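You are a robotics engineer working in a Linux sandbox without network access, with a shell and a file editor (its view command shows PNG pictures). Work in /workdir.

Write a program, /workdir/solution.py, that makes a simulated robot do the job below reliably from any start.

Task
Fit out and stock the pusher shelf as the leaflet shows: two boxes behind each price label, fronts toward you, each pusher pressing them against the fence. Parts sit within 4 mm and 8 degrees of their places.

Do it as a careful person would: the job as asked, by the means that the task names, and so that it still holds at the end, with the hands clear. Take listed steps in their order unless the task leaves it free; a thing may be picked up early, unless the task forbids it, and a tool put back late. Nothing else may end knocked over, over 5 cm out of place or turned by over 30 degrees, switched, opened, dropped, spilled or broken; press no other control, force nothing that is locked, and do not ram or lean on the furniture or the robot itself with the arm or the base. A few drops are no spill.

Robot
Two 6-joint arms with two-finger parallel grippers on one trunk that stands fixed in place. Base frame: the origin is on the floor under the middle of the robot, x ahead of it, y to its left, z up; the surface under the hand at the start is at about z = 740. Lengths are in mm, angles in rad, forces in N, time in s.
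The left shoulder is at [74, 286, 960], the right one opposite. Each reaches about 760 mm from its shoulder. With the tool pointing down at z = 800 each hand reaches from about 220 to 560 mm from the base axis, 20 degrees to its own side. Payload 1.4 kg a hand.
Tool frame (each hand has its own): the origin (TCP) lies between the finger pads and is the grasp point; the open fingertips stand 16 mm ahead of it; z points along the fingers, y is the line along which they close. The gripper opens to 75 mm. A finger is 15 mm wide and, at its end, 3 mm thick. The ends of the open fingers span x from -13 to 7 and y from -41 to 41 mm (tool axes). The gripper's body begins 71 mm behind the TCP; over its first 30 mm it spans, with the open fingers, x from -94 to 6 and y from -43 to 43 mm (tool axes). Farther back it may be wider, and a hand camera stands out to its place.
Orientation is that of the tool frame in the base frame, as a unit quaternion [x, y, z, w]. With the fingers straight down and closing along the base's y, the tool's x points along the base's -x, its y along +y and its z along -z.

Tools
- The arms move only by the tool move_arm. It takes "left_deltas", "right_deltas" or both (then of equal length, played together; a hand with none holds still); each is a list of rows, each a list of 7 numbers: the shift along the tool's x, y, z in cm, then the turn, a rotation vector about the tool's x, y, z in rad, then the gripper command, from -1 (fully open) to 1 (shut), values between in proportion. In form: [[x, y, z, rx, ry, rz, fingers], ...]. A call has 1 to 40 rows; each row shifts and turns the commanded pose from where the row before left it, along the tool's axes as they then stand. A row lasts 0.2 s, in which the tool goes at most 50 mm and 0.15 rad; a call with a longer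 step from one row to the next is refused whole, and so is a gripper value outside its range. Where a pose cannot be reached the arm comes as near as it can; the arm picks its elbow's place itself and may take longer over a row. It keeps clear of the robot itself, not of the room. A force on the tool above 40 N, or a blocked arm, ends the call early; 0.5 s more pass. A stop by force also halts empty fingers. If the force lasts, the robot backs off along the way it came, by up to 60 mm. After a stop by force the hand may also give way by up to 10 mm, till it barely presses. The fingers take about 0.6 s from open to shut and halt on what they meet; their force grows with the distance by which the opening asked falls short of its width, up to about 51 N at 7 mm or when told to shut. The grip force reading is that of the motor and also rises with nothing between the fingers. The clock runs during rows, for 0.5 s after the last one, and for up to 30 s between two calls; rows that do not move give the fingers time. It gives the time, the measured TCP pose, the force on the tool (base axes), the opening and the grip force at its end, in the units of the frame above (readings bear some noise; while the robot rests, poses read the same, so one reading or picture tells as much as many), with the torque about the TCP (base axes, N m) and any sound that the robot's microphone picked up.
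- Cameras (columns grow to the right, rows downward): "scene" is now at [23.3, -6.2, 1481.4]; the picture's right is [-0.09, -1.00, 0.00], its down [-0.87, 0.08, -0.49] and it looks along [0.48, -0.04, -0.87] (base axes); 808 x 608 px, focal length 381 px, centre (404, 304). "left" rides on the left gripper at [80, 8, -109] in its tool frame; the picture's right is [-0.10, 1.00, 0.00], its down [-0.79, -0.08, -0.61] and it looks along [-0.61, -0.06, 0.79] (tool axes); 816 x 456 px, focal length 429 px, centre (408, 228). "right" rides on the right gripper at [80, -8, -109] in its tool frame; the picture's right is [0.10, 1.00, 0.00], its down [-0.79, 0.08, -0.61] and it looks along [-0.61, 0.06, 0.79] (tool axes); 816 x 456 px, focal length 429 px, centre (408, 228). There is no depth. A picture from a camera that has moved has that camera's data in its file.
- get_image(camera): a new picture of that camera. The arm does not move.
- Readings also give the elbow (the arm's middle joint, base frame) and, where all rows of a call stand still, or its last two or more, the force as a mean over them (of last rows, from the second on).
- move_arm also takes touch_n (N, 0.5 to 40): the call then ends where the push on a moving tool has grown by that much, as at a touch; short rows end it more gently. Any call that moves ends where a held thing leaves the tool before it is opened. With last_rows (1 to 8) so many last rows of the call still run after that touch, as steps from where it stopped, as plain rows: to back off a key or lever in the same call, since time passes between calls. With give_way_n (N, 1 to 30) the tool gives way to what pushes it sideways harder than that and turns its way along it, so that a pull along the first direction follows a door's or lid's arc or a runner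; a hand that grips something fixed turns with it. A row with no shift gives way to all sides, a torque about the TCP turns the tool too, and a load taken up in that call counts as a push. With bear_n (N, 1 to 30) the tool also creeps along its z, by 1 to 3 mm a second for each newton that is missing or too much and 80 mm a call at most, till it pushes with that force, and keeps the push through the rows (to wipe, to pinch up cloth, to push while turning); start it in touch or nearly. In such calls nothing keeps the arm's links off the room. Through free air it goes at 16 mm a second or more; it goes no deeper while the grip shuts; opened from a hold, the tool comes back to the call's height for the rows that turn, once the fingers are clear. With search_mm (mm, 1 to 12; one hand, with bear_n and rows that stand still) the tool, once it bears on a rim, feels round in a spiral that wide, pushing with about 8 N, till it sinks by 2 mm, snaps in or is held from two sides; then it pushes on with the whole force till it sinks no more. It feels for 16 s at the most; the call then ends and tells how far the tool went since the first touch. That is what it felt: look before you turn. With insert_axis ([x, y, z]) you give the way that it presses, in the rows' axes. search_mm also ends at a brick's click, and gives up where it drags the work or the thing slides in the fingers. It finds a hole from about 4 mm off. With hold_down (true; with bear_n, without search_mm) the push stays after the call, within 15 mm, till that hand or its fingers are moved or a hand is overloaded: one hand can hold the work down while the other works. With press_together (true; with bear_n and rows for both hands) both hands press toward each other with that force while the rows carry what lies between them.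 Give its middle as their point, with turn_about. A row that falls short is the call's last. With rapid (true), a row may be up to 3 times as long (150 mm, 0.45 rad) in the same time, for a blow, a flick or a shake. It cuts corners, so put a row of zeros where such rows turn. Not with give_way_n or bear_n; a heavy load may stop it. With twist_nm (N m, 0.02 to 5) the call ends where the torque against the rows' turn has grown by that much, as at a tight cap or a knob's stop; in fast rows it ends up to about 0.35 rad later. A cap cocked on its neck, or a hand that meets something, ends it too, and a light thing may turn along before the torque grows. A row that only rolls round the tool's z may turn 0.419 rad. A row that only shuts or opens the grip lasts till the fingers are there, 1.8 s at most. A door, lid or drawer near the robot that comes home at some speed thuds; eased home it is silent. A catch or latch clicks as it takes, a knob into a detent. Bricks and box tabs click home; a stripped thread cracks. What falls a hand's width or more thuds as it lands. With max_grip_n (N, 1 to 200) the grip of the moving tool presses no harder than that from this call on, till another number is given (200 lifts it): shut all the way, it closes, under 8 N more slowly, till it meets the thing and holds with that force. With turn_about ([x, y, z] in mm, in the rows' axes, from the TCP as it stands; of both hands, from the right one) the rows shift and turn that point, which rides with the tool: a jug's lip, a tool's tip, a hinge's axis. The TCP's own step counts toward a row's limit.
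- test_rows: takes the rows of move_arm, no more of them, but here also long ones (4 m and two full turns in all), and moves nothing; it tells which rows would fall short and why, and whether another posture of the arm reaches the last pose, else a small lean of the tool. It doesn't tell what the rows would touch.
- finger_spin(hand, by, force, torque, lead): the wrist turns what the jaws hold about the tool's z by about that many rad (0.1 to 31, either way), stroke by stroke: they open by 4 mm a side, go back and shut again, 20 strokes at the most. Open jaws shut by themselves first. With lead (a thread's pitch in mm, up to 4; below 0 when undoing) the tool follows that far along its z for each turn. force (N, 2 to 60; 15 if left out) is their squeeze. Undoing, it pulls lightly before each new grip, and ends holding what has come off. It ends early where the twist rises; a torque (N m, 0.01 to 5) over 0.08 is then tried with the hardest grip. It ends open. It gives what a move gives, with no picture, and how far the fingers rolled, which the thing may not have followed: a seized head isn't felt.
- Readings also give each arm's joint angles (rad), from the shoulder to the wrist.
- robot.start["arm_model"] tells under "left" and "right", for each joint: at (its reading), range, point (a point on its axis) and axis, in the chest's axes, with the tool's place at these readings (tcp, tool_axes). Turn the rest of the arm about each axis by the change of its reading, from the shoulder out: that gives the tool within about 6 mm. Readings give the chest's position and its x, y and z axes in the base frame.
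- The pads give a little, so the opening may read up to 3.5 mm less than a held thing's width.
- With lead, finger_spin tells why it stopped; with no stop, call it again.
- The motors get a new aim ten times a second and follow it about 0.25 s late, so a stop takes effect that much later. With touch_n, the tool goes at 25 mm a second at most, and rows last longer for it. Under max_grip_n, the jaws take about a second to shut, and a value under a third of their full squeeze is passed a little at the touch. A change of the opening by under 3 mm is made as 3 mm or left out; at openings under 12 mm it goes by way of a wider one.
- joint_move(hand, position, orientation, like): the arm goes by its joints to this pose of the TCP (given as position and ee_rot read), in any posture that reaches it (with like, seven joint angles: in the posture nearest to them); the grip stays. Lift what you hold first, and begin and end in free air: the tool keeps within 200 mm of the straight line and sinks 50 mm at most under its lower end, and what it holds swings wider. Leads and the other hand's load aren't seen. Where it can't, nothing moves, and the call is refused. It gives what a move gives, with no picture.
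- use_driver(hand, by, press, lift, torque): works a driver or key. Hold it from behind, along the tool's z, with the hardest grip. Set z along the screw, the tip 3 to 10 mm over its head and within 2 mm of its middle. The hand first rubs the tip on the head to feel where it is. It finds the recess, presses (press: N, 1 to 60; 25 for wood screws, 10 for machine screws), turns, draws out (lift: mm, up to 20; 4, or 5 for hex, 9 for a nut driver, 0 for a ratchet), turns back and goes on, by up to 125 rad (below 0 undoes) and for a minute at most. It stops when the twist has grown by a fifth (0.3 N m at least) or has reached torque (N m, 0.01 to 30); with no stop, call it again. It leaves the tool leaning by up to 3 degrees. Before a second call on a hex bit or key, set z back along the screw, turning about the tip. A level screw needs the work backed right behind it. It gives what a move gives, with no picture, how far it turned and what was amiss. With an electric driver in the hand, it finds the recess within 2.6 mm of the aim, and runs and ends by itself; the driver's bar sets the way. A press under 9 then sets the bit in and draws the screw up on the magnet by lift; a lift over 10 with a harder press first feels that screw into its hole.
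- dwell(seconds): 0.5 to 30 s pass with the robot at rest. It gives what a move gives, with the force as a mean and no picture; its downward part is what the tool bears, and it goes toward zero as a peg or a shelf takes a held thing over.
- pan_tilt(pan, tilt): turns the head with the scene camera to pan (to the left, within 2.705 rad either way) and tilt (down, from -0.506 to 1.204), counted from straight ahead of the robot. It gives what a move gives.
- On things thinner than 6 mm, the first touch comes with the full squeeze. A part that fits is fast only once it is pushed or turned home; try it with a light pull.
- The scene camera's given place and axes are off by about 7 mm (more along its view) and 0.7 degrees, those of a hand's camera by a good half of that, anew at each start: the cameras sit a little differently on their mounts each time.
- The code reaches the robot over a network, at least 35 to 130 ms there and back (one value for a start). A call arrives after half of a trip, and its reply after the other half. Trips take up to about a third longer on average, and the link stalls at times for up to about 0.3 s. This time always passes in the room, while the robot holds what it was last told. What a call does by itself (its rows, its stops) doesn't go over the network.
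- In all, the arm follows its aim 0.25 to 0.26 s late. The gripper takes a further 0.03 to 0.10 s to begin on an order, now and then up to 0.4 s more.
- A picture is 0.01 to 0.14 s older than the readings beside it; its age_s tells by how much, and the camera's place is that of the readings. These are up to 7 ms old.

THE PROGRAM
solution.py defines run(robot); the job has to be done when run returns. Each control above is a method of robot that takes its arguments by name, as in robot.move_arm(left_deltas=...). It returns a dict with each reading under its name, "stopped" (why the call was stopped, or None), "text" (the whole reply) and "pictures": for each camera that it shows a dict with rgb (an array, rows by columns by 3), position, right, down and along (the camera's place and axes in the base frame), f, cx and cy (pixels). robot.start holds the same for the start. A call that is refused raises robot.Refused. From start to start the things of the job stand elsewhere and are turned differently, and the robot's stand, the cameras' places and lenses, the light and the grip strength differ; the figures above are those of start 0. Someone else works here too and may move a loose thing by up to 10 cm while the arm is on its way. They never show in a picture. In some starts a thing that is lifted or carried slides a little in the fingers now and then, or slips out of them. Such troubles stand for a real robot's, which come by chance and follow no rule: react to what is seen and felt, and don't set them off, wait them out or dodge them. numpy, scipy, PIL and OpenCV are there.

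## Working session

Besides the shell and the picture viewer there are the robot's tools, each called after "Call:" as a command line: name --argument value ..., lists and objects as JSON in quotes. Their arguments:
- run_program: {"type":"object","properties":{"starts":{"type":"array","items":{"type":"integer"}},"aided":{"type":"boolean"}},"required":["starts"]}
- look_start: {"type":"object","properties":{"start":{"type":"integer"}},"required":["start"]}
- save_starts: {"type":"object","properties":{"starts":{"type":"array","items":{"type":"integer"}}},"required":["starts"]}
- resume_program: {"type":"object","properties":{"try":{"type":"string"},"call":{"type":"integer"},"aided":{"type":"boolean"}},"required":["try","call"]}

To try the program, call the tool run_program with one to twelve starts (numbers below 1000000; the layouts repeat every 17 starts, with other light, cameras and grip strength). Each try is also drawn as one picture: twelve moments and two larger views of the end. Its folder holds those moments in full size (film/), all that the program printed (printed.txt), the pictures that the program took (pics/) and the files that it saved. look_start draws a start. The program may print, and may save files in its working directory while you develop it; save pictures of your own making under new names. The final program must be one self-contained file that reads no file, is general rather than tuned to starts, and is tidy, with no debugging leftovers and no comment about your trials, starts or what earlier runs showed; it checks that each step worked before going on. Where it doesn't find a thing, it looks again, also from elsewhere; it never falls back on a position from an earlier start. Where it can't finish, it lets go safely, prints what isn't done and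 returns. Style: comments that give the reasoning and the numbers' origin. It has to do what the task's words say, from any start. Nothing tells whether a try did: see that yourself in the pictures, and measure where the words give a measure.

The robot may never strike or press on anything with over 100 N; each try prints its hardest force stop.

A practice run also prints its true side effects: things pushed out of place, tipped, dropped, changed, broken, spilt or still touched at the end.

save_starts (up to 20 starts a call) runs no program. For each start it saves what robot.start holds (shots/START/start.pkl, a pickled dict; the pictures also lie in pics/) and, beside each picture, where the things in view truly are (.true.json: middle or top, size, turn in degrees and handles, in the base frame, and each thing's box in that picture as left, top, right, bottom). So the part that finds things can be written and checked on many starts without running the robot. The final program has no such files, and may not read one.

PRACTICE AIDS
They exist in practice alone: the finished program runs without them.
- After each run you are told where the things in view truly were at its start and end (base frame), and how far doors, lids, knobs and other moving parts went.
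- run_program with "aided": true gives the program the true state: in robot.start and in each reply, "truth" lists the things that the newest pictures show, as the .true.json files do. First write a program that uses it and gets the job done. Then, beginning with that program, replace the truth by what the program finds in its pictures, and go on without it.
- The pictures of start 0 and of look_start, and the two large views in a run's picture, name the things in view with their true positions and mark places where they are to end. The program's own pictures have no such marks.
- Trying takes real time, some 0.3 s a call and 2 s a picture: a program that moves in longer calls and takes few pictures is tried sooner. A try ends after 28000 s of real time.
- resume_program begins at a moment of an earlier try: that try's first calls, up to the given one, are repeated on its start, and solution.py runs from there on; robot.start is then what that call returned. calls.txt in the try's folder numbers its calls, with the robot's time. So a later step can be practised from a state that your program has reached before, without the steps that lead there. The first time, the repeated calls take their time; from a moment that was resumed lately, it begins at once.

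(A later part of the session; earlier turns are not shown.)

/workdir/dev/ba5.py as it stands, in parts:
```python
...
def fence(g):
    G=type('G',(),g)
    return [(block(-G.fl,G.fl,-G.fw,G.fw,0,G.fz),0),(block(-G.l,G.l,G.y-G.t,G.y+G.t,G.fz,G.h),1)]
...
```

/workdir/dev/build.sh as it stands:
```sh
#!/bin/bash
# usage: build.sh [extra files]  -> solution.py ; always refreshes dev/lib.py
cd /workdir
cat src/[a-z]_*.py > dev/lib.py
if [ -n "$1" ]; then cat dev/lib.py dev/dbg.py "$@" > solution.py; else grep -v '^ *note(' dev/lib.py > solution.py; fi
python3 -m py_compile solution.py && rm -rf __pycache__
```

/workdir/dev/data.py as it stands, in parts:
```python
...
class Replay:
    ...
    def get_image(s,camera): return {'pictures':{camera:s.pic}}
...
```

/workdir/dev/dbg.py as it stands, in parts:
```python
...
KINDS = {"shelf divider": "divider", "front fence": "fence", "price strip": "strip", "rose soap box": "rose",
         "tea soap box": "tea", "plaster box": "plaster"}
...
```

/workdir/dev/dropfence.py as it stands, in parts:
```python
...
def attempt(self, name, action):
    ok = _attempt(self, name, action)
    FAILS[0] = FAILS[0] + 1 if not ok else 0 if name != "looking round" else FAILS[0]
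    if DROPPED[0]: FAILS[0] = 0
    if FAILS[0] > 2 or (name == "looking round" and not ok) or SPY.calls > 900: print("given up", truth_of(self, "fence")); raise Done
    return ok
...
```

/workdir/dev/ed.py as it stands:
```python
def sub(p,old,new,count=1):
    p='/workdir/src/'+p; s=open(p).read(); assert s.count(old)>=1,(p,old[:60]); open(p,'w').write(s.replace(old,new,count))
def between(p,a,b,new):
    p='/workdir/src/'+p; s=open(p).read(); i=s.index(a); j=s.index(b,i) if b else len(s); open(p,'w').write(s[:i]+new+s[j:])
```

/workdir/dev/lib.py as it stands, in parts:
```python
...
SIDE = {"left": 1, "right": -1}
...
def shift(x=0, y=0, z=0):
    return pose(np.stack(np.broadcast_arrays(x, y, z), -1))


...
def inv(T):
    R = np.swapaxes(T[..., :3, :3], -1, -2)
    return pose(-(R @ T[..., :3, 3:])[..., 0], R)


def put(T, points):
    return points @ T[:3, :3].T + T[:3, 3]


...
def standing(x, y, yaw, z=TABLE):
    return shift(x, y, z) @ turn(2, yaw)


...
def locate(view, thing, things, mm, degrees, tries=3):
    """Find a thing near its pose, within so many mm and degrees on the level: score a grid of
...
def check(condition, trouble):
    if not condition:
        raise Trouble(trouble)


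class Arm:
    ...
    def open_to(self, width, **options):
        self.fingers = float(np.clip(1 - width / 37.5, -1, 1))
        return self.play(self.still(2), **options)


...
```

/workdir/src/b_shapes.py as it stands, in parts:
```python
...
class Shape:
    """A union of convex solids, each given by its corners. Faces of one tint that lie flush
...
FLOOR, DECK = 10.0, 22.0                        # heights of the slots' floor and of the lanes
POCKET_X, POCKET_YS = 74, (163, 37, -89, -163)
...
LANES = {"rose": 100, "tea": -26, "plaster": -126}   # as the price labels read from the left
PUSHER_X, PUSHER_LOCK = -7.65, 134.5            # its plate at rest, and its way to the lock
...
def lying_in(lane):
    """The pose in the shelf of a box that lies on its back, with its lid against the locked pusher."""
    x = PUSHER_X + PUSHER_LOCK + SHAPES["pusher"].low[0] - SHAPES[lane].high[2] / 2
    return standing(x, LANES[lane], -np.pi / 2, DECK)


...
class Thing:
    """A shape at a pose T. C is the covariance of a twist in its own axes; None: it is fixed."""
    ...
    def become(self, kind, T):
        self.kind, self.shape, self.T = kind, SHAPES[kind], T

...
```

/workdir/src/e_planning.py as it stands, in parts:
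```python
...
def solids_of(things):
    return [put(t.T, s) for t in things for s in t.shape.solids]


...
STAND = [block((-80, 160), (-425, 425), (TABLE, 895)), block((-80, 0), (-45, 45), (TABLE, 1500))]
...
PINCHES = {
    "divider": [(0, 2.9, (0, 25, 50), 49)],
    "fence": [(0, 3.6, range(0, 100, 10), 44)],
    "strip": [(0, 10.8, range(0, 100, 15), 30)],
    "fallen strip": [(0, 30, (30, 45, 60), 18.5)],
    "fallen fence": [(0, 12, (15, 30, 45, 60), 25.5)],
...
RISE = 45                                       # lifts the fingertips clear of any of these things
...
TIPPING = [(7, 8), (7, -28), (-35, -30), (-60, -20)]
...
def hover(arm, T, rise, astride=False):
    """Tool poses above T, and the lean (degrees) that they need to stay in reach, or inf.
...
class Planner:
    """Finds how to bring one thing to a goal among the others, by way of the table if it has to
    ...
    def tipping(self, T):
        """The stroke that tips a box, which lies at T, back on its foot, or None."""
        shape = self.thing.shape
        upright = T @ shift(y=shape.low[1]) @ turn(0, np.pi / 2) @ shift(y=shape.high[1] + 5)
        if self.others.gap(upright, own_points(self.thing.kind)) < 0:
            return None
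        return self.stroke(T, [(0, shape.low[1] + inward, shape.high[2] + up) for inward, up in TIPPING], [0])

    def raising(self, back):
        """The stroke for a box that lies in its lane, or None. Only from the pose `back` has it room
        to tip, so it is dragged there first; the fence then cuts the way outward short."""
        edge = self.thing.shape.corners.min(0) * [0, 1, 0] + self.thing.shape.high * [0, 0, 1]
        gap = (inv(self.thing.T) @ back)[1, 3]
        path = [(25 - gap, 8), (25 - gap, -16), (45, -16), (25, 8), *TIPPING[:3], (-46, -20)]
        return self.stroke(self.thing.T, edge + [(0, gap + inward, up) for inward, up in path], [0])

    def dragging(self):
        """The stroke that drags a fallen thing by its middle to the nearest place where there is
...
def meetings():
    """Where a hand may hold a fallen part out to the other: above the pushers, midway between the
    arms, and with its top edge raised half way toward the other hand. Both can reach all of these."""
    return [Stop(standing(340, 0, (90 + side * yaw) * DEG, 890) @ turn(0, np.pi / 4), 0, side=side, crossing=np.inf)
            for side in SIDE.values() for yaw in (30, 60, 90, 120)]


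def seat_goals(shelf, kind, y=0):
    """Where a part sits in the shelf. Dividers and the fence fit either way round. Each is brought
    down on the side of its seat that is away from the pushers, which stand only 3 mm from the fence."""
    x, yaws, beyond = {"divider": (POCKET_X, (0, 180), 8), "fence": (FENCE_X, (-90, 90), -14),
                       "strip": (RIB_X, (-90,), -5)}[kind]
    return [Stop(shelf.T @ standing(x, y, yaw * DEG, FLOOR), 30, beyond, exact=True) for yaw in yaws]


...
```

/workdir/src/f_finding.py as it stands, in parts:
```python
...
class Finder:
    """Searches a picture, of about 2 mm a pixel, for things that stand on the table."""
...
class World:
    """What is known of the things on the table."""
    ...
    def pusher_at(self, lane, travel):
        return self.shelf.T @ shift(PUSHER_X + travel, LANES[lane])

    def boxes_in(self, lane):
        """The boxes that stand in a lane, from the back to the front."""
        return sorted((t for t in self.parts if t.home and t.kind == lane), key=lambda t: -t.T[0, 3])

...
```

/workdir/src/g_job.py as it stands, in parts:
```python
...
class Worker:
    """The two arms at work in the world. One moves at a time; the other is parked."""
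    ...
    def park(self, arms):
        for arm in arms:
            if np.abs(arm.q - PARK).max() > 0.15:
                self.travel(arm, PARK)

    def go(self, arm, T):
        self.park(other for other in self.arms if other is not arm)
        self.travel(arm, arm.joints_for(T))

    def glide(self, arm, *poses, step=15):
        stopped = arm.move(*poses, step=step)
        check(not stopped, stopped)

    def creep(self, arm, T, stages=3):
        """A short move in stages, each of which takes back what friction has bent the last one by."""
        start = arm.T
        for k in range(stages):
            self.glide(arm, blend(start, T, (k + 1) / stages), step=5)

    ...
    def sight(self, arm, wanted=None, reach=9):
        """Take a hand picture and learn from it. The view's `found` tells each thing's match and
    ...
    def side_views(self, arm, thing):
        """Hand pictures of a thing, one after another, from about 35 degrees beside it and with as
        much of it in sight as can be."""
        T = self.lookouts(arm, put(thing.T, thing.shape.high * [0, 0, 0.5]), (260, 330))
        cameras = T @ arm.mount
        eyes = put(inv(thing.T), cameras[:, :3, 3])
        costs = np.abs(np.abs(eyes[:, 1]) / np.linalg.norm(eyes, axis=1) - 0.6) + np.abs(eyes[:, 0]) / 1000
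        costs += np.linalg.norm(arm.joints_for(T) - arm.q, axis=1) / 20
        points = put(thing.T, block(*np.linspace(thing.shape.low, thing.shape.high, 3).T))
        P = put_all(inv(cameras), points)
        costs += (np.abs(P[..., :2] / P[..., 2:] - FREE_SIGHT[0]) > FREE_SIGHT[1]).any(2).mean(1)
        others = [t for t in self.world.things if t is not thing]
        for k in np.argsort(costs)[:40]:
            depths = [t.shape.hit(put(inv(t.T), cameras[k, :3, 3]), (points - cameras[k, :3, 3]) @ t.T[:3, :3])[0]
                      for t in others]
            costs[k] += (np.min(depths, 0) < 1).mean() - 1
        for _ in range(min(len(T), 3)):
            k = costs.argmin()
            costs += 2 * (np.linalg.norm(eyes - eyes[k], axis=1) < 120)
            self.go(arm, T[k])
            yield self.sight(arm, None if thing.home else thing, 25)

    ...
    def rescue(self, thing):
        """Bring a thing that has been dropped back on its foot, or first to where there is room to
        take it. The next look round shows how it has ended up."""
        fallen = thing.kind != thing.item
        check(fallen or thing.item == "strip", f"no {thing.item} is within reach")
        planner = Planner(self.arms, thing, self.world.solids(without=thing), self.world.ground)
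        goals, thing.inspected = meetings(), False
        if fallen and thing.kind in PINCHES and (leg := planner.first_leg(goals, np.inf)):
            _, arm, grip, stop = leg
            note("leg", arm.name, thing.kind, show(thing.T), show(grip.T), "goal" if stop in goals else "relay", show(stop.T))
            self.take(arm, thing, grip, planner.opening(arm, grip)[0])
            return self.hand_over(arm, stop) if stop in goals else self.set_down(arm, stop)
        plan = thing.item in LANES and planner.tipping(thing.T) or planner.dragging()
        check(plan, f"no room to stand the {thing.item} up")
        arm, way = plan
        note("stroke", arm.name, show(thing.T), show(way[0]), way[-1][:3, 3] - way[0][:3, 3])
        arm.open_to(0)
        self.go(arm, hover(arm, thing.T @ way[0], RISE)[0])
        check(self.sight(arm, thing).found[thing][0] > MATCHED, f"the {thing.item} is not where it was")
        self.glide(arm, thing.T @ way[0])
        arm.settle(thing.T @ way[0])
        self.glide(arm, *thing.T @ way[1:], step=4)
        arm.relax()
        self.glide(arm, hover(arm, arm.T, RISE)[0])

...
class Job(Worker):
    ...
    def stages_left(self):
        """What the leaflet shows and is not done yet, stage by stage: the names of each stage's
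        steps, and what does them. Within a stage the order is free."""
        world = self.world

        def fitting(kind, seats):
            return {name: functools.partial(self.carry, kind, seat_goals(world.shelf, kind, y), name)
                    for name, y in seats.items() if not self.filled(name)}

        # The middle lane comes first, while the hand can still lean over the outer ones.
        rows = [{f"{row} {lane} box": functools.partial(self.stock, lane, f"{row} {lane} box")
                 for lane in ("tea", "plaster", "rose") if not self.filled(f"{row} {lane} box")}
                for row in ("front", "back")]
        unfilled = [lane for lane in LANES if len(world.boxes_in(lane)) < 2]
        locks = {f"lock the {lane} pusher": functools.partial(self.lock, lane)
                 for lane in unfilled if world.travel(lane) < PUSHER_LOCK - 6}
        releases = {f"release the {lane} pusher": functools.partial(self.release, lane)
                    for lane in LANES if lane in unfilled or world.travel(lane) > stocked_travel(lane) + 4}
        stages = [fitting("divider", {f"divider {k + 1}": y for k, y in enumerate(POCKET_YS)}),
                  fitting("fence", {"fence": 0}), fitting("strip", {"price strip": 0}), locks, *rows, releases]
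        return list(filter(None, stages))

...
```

```bash
cd /workdir && python3 - <<'E'
exec(open('dev/ed.py').read())
sub('g_job.py','''        planner = Planner(self.arms, thing, self.world.solids(without=thing), self.world.ground)
        goals, thing.inspected = meetings(), False
        if fallen and thing.kind in PINCHES''','''        planner = Planner(self.arms, thing, self.world.solids(without=thing), self.world.ground)
        goals, thing.inspected = meetings(), False
        if thing.item in LANES and thing.on_shelf:
            return self.raise_box(thing)
        if fallen and thing.kind in PINCHES''')
sub('g_job.py','''        plan = thing.item in LANES and planner.tipping(thing.T) or planner.dragging()
        check(plan, f"no room''','''        self.stroke(thing, thing.item in LANES and planner.tipping(thing.T) or planner.dragging())

    def raise_box(self, box):
        """Stand up a box that lies in its lane. The fingers may brush the fence."""
        world, back = self.world, self.world.shelf.T @ lying_in(box.item)
        others = STAND + solids_of(t for t in world.things if t is not box and t.kind != "fence")
        try:
            self.stroke(box, Planner(self.arms, box, others, world.ground).raising(back))
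        finally:
            box.become(box.item, back @ shift(y=box.shape.low[1] - box.shape.high[2] / 2))

    def stroke(self, thing, plan):
        """Take the tip of the shut fingers along a planned way over a fallen thing."""
        check(plan, f"no room''')
sub('e_planning.py','''        edge = self.thing.shape.corners.min(0) * [0, 1, 0] + self.thing.shape.high * [0, 0, 1]
        gap = (inv(self.thing.T) @ back)[1, 3]
        path = [(25 - gap, 8), (25 - gap, -16), (45, -16), (25, 8), *TIPPING[:3], (-46, -20)]
        return self.stroke(self.thing.T, edge + [(0, gap + inward, up) for inward, up in path], [0])
''','''        T, (_, half, top) = self.thing.T, self.thing.shape.high
        gap = (inv(T) @ back)[1, 3]
        path = [(25 - gap, 8), (25 - gap, -16), (45, -16), (25, 8), *TIPPING[:3], (-46, -20)]
        return self.stroke(T, [(0, gap - half + inward, top + up) for inward, up in path], [0])
''')
E
cat > dev/knockover.py <<'E'

# ---- for a try resumed after the front row: knocks the front boxes on their backs, one after another
class Done(Exception): pass
_winit = World.__init__
def winit(self, finder):
    _winit(self, finder)
    def add(kind, T, home):
        t = Thing(kind, T); t.home = home; t.inspected = True; self.parts.append(t)
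    for k, y in enumerate(POCKET_YS): add("divider", seat_goals(self.shelf, "divider", y)[0].T, f"divider {k + 1}")
    add("fence", seat_goals(self.shelf, "fence")[0].T, "fence"); add("strip", seat_goals(self.shelf, "strip")[0].T, "price strip")
    for lane in LANES:
        self.pushers[lane].T = self.pusher_at(lane, PUSHER_LOCK)
        add(lane, self.shelf.T @ standing(7, LANES[lane], -np.pi / 2, DECK), f"front {lane} box")
World.__init__ = winit
def shelf(self):
    s = SPY.truth and [t for t in SPY.truth if KINDS.get(t["name"]) == "fence"][0]["centre"]
    best = None
    for dx in (-10, 0, 10):
        for dy in (-10, 0, 10):
            T = standing(s[0] + 20 + dx, s[1] + dy, 0); sh = Thing("shelf", T)
            rest = [Thing("pusher", T @ shift(PUSHER_X + PUSHER_LOCK, y)) for y in LANES.values()]
            rest += [Thing("divider", seat_goals(sh, "divider", y)[0].T) for y in POCKET_YS] + [Thing("strip", seat_goals(sh, "strip")[0].T)]
            rest += [Thing(l, T @ standing(7, y, -np.pi / 2, DECK)) for l, y in LANES.items()]
            solids = [put(inv(T) @ t.T, c) for t in [sh] + rest for c in t.shape.solids]
            whole = Thing("shelf", T, shape=Shape(solids))
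            m = locate(self.view, whole, [whole], 6, 3)[0]
            if not best or m > best[0]: best = m, whole.T
    return Thing("shelf", best[1])
Finder.shelf = shelf
TODO = list(LANES)
def state(job):
    job.park(job.arms); job.robot.get_image(camera="scene")
    f = [t for t in SPY.truth if KINDS.get(t["name"]) == "fence"][0]["centre"]
    return [(KINDS[t["name"]], round(t["centre"][0] - f[0] - 20), round(t["centre"][1] - f[1]), t["tilt"]) for t in SPY.truth if KINDS.get(t["name"]) in LANES and abs(t["centre"][1] - f[1]) < 150]
def knock(job, lane):
    box = job.world.boxes_in(lane)[0]; _, half, top = box.shape.high
    planner = Planner(job.arms, box, job.world.solids(without=box), job.world.ground)
    arm, way = planner.stroke(box.T, [(0, -half - 14, top - 8), (0, 10, top - 8), (0, 36, top - 8)], [0])
    arm.open_to(0); job.go(arm, hover(arm, box.T @ way[0], RISE)[0]); job.sight(arm)
    job.creep(arm, box.T @ way[0]); job.glide(arm, *box.T @ way[1:], step=5); job.glide(arm, hover(arm, arm.T, RISE)[0])
    print("knocked", lane, state(job))
_stages = Job.stages_left
COUNT = [0]
def stages_left(self):
    stages = _stages(self); COUNT[0] += 1
    if COUNT[0] > 16: print("given up", state(self)); raise Done
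    if any(name.startswith("back") for name in stages[0]):
        if not TODO: print("fine", state(self)); raise Done
        lane = TODO.pop(0)
        return [{"knock " + lane: functools.partial(knock, self, lane)}]
    return stages
Job.stages_left = stages_left
_raise = Worker.raise_box
def raise_box(self, box):
    _raise(self, box); print("raised", box.item, state(self))
Worker.raise_box = raise_box
_run1 = run
def run(robot):
    robot.start["pictures"] = {n: robot.get_image(camera=n)["pictures"][n] for n in SIDE}
    with contextlib.suppress(Done): _run1(robot)
E
dev/build.sh dev/log.py dev/knockover.py && echo ok; sed -n 60,110p dev/log.py; for r in runs/046_*; do echo $r $(( ${r##*start} % 17 )) $(grep "STEP back" $r/log.txt | head -1); done
```

```text
ok
            # rigid map from my world frame to the true one, from the parts
            up = [t for t in w.parts if t.kind == t.item and t.kind != 'fence']; A = np.array([t.T[:2, 3] for t in up]); tr = true_things(SPY.truth)
            B = np.array([min((u for u in tr if u.kind == t.kind), key=lambda u: np.linalg.norm(u.T[:2, 3] - t.T[:2, 3])).T[:2, 3] for t in up])
            a, b = A - A.mean(0), B - B.mean(0); yaw = np.arctan2((a[:, 0] * b[:, 1] - a[:, 1] * b[:, 0]).sum(), (a * b).sum())
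            S = shift(*B.mean(0)) @ turn(2, yaw) @ shift(*-A.mean(0)) @ w.shelf.T
            S = standing(round((S[0, 3] - 6) / 50) * 50 + 6, round(S[1, 3] / 50) * 50, 0)
            SPY.frame = S @ inv(w.shelf.T); note("shelf", show(w.shelf.T), show(S))
        for t in SPY.truth:
            if t.get("tilt", 0) > 3 and t["name"] != "leaflet": note("TILTED", t)
        for t in w.parts:
            s = true_of(t, 4)
            if s: note("  OFF", t.kind, t.home, s)
    note("survey: pushers", [round(w.travel(k), 1) for k in LANES], "missing", w.missing())
    keep(view, w, False)
    return view
Job.survey = survey

_run = run
def run(robot):
    global SPY
    SPY = Spy(robot); t0 = time.time()
    try:
        _run(SPY)
    finally:
        print("real", round(time.time() - t0), "cpu", round(time.process_time()), "calls", SPY.calls)

_work_note = note
def dump(job, name):
    w = job.world
    d = dict(arms=[{k: v for k, v in a.__dict__.items() if k not in ("robot", "held", "mishaps", "likeness")} for a in job.arms],
             shelf=w.shelf.T, leaflet=w.leaflet.T, pushers={k: p.T for k, p in w.pushers.items()}, ground=w.ground,
             parts=[(t.kind, t.T, t.home, t.inspected) for t in w.parts], frame=SPY.frame)
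    pickle.dump(d, open(name, "wb"))
_survey2 = Job.survey
def survey2(self):
    view = _survey2(self)
    dump(self, f"s{SPY.calls:04d}.pkl")
    return view
Job.survey = survey2

import faulthandler, resource
FAULT = open("fault.txt", "w"); faulthandler.enable(FAULT)
_survey3 = Job.survey
def survey3(self):
    note("   rss", resource.getrusage(resource.RUSAGE_SELF).ru_maxrss // 1024)
    return _survey3(self)
Job.survey = survey3
runs/046_start166 13 [524 760] STEP back tea box
runs/046_start167 14 [653 958] STEP back tea box
runs/046_start168 15 [666 973] STEP back tea box
runs/046_start169 16 [668 959] STEP back tea box
runs/046_start170 0 [554 857] STEP back tea box
runs/046_start171 1 [630 994] STEP back tea box
runs/046_start172 2 [599 874] STEP back tea box
runs/046_start173 3 [692 1104] STEP back tea box
runs/046_start174 4 [561 863] STEP back tea box
runs/046_start175 5 [604 890] STEP back tea box
runs/046_start176 6 [542 795] STEP back tea box
runs/046_start181 11 [649 1014] STEP back tea box
```

```bash
cd /workdir && ls && ls bak | tail -20 && wc -l src/*.py && cat dev/knockover.py && cat dev/log.py && cat dev/build.sh
```

```text
bak
dev
pics
runs
shots
solution.py
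src
start0
005_r021
006_r022
007_r023
008_r024
009_r025
010_r027
011_r036
013_rescue_wip
014_r042
015_r043
017_r045
019_r049
022_r054
023_r061
solution_r037.py
solution_r044.py
solution_r045.py
solution_r049.py
solution_r054.py
solution_r061.py
   154 src/a_geometry.py
   165 src/b_shapes.py
   290 src/c_vision.py
   245 src/d_arm.py
   480 src/e_planning.py
   380 src/f_finding.py
   671 src/g_job.py
  2385 total

# ---- for a try resumed after the front row: knocks the front boxes on their backs, one after another
class Done(Exception): pass
_winit = World.__init__
def winit(self, finder):
    _winit(self, finder)
    def add(kind, T, home):
        t = Thing(kind, T); t.home = home; t.inspected = True; self.parts.append(t)
    for k, y in enumerate(POCKET_YS): add("divider", seat_goals(self.shelf, "divider", y)[0].T, f"divider {k + 1}")
    add("fence", seat_goals(self.shelf, "fence")[0].T, "fence"); add("strip", seat_goals(self.shelf, "strip")[0].T, "price strip")
    for lane in LANES:
        self.pushers[lane].T = self.pusher_at(lane, PUSHER_LOCK)
        add(lane, self.shelf.T @ standing(7, LANES[lane], -np.pi / 2, DECK), f"front {lane} box")
World.__init__ = winit
def shelf(self):
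    s = SPY.truth and [t for t in SPY.truth if KINDS.get(t["name"]) == "fence"][0]["centre"]
    best = None
    for dx in (-10, 0, 10):
        for dy in (-10, 0, 10):
            T = standing(s[0] + 20 + dx, s[1] + dy, 0); sh = Thing("shelf", T)
            rest = [Thing("pusher", T @ shift(PUSHER_X + PUSHER_LOCK, y)) for y in LANES.values()]
            rest += [Thing("divider", seat_goals(sh, "divider", y)[0].T) for y in POCKET_YS] + [Thing("strip", seat_goals(sh, "strip")[0].T)]
            rest += [Thing(l, T @ standing(7, y, -np.pi / 2, DECK)) for l, y in LANES.items()]
            solids = [put(inv(T) @ t.T, c) for t in [sh] + rest for c in t.shape.solids]
            whole = Thing("shelf", T, shape=Shape(solids))
            m = locate(self.view, whole, [whole], 6, 3)[0]
            if not best or m > best[0]: best = m, whole.T
    return Thing("shelf", best[1])
Finder.shelf = shelf
TODO = list(LANES)
def state(job):
    job.park(job.arms); job.robot.get_image(camera="scene")
    f = [t for t in SPY.truth if KINDS.get(t["name"]) == "fence"][0]["centre"]
    return [(KINDS[t["name"]], round(t["centre"][0] - f[0] - 20), round(t["centre"][1] - f[1]), t["tilt"]) for t in SPY.truth if KINDS.get(t["name"]) in LANES and abs(t["centre"][1] - f[1]) < 150]
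def knock(job, lane):
    box = job.world.boxes_in(lane)[0]; _, half, top = box.shape.high
    planner = Planner(job.arms, box, job.world.solids(without=box), job.world.ground)
    arm, way = planner.stroke(box.T, [(0, -half - 14, top - 8), (0, 10, top - 8), (0, 36, top - 8)], [0])
    arm.open_to(0); job.go(arm, hover(arm, box.T @ way[0], RISE)[0]); job.sight(arm)
    job.creep(arm, box.T @ way[0]); job.glide(arm, *box.T @ way[1:], step=5); job.glide(arm, hover(arm, arm.T, RISE)[0])
    print("knocked", lane, state(job))
_stages = Job.stages_left
COUNT = [0]
def stages_left(self):
    stages = _stages(self); COUNT[0] += 1
    if COUNT[0] > 16: print("given up", state(self)); raise Done
    if any(name.startswith("back") for name in stages[0]):
        if not TODO: print("fine", state(self)); raise Done
        lane = TODO.pop(0)
        return [{"knock " + lane: functools.partial(knock, self, lane)}]
    return stages
Job.stages_left = stages_left
_raise = Worker.raise_box
def raise_box(self, box):
    _raise(self, box); print("raised", box.item, state(self))
Worker.raise_box = raise_box
_run1 = run
def run(robot):
    robot.start["pictures"] = {n: robot.get_image(camera=n)["pictures"][n] for n in SIDE}
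    with contextlib.suppress(Done): _run1(robot)

# ---- logging for practice runs
LOG = open("log.txt", "w", buffering=1)
LOOKS = open("looks.pkl", "wb")
def note(*a):
    if a[0] == "   bias": SPY.bias_pic = SPY.pics
    if a[0] == "   found" and a[2] > 0.5: return
    print(f"[{SPY.calls} {SPY.clock:.0f}]", *[np.round(x, 2) if isinstance(x, (float, np.ndarray)) else x for x in a], file=LOG)

class Spy:
    """Counts calls and keeps the last truth."""
    def __init__(s, robot):
        s.robot, s.start, s.Refused = robot, robot.start, robot.Refused
        s.pics = s.bias_pic = 0
        s.calls, s.clock, s.truth, s.frame = 0, 0, robot.start.get("truth"), None
    def __getattr__(s, name):
        def call(**k):
            r = getattr(s.robot, name)(**k)
            s.calls += 1; s.clock = r.get("clock", s.clock)
            if name == "get_image": s.truth = r.get("truth"); s.pics += 1
            said = [l for l in r["text"].split("\n") if l and not l.startswith(("left_", "right_", "chest", "head", "clock", "left joints", "right joints", "stops so far"))]
            if name != "get_image" and (said or r["stopped"]): note("   SAID", r["stopped"], said)
            return r
        return call

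def true_of(thing, beyond=0):
    c = [t for t in SPY.truth or [] if KINDS.get(t["name"]) == thing.item]
    if not c: return None
    T = SPY.frame @ thing.T
    mid = put(T, (thing.shape.low + thing.shape.high) / 2)
    t = min(c, key=lambda t: np.linalg.norm(np.array(t["centre"]) - mid))
    yaw = t["yaw"] + (90 if thing.kind == "divider" else 0) - yaw_of(T) / DEG
    yaw = (yaw + 180) % 360 - 180 if thing.kind not in ("divider", "fence") and thing.inspected else (yaw + 90) % 180 - 90
    tilt = np.degrees(np.arccos(min(1, T[2, 2]))); d = (np.array(t['centre']) - mid) @ T[:3, :3]
    if max(np.abs(d).max(), abs(yaw)) < beyond: return None
    return f"true-est {d.round(1)} dyaw {yaw:.1f} tilt {t['tilt']} (est {tilt:.0f})"

def keep(view, world, flip):
    Image.fromarray(overlay(view, world.things, k=1, flip=flip)).save(f"o{SPY.calls:04d}.jpg", quality=88)

_sight = Worker.sight
def sight(self, arm, wanted=None, reach=9):
    x0 = arm.T
    w = self.world; before = [(t.kind, t.T, t.home, t.inspected) for t in w.things]; state = {k: v for k, v in arm.__dict__.items() if k not in ("robot", "held", "mishaps", "likeness")}
    view = _sight(self, arm, wanted, reach)
    pickle.dump(dict(call=SPY.calls, pic=SPY.pics, before=before, after=[t.T for t in w.things], arm=state, T=view.T, C=view.C, truth=SPY.truth, frame=SPY.frame, reach=reach, bias_pic=SPY.bias_pic,
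                     wanted=w.things.index(wanted) if wanted else None, held=w.things.index(arm.held) if arm.held else None), LOOKS); LOOKS.flush()
    t = wanted or arm.held
    note("  look", arm.name[0], " ".join(f"{k.kind[:2]}{m:.2f}/{c}" for k, (m, c) in view.found.items() if c > 15), "corr", tw(inv(x0) @ arm.T), true_of(t) if t else "", f"w={arm.opening}")
    keep(view, self.world, True)
    return view
Worker.sight = sight

_survey = Job.survey
def survey(self):
    view = _survey(self)
    w = self.world
    if SPY.truth:
        if SPY.frame is None:
            # rigid map from my world frame to the true one, from the parts
            up = [t for t in w.parts if t.kind == t.item and t.kind != 'fence']; A = np.array([t.T[:2, 3] for t in up]); tr = true_things(SPY.truth)
            B = np.array([min((u for u in tr if u.kind == t.kind), key=lambda u: np.linalg.norm(u.T[:2, 3] - t.T[:2, 3])).T[:2, 3] for t in up])
            a, b = A - A.mean(0), B - B.mean(0); yaw = np.arctan2((a[:, 0] * b[:, 1] - a[:, 1] * b[:, 0]).sum(), (a * b).sum())
            S = shift(*B.mean(0)) @ turn(2, yaw) @ shift(*-A.mean(0)) @ w.shelf.T
            S = standing(round((S[0, 3] - 6) / 50) * 50 + 6, round(S[1, 3] / 50) * 50, 0)
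            SPY.frame = S @ inv(w.shelf.T); note("shelf", show(w.shelf.T), show(S))
        for t in SPY.truth:
            if t.get("tilt", 0) > 3 and t["name"] != "leaflet": note("TILTED", t)
        for t in w.parts:
            s = true_of(t, 4)
            if s: note("  OFF", t.kind, t.home, s)
    note("survey: pushers", [round(w.travel(k), 1) for k in LANES], "missing", w.missing())
    keep(view, w, False)
    return view
Job.survey = survey

_run = run
def run(robot):
    global SPY
    SPY = Spy(robot); t0 = time.time()
    try:
        _run(SPY)
    finally:
        print("real", round(time.time() - t0), "cpu", round(time.process_time()), "calls", SPY.calls)

_work_note = note
def dump(job, name):
    w = job.world
    d = dict(arms=[{k: v for k, v in a.__dict__.items() if k not in ("robot", "held", "mishaps", "likeness")} for a in job.arms],
             shelf=w.shelf.T, leaflet=w.leaflet.T, pushers={k: p.T for k, p in w.pushers.items()}, ground=w.ground,
             parts=[(t.kind, t.T, t.home, t.inspected) for t in w.parts], frame=SPY.frame)
    pickle.dump(d, open(name, "wb"))
_survey2 = Job.survey
def survey2(self):
    view = _survey2(self)
    dump(self, f"s{SPY.calls:04d}.pkl")
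    return view
Job.survey = survey2

import faulthandler, resource
FAULT = open("fault.txt", "w"); faulthandler.enable(FAULT)
_survey3 = Job.survey
def survey3(self):
    note("   rss", resource.getrusage(resource.RUSAGE_SELF).ru_maxrss // 1024)
    return _survey3(self)
Job.survey = survey3
#!/bin/bash
# usage: build.sh [extra files]  -> solution.py ; always refreshes dev/lib.py
cd /workdir
cat src/[a-z]_*.py > dev/lib.py
if [ -n "$1" ]; then cat dev/lib.py dev/dbg.py "$@" > solution.py; else grep -v '^ *note(' dev/lib.py > solution.py; fi
python3 -m py_compile solution.py && rm -rf __pycache__
```

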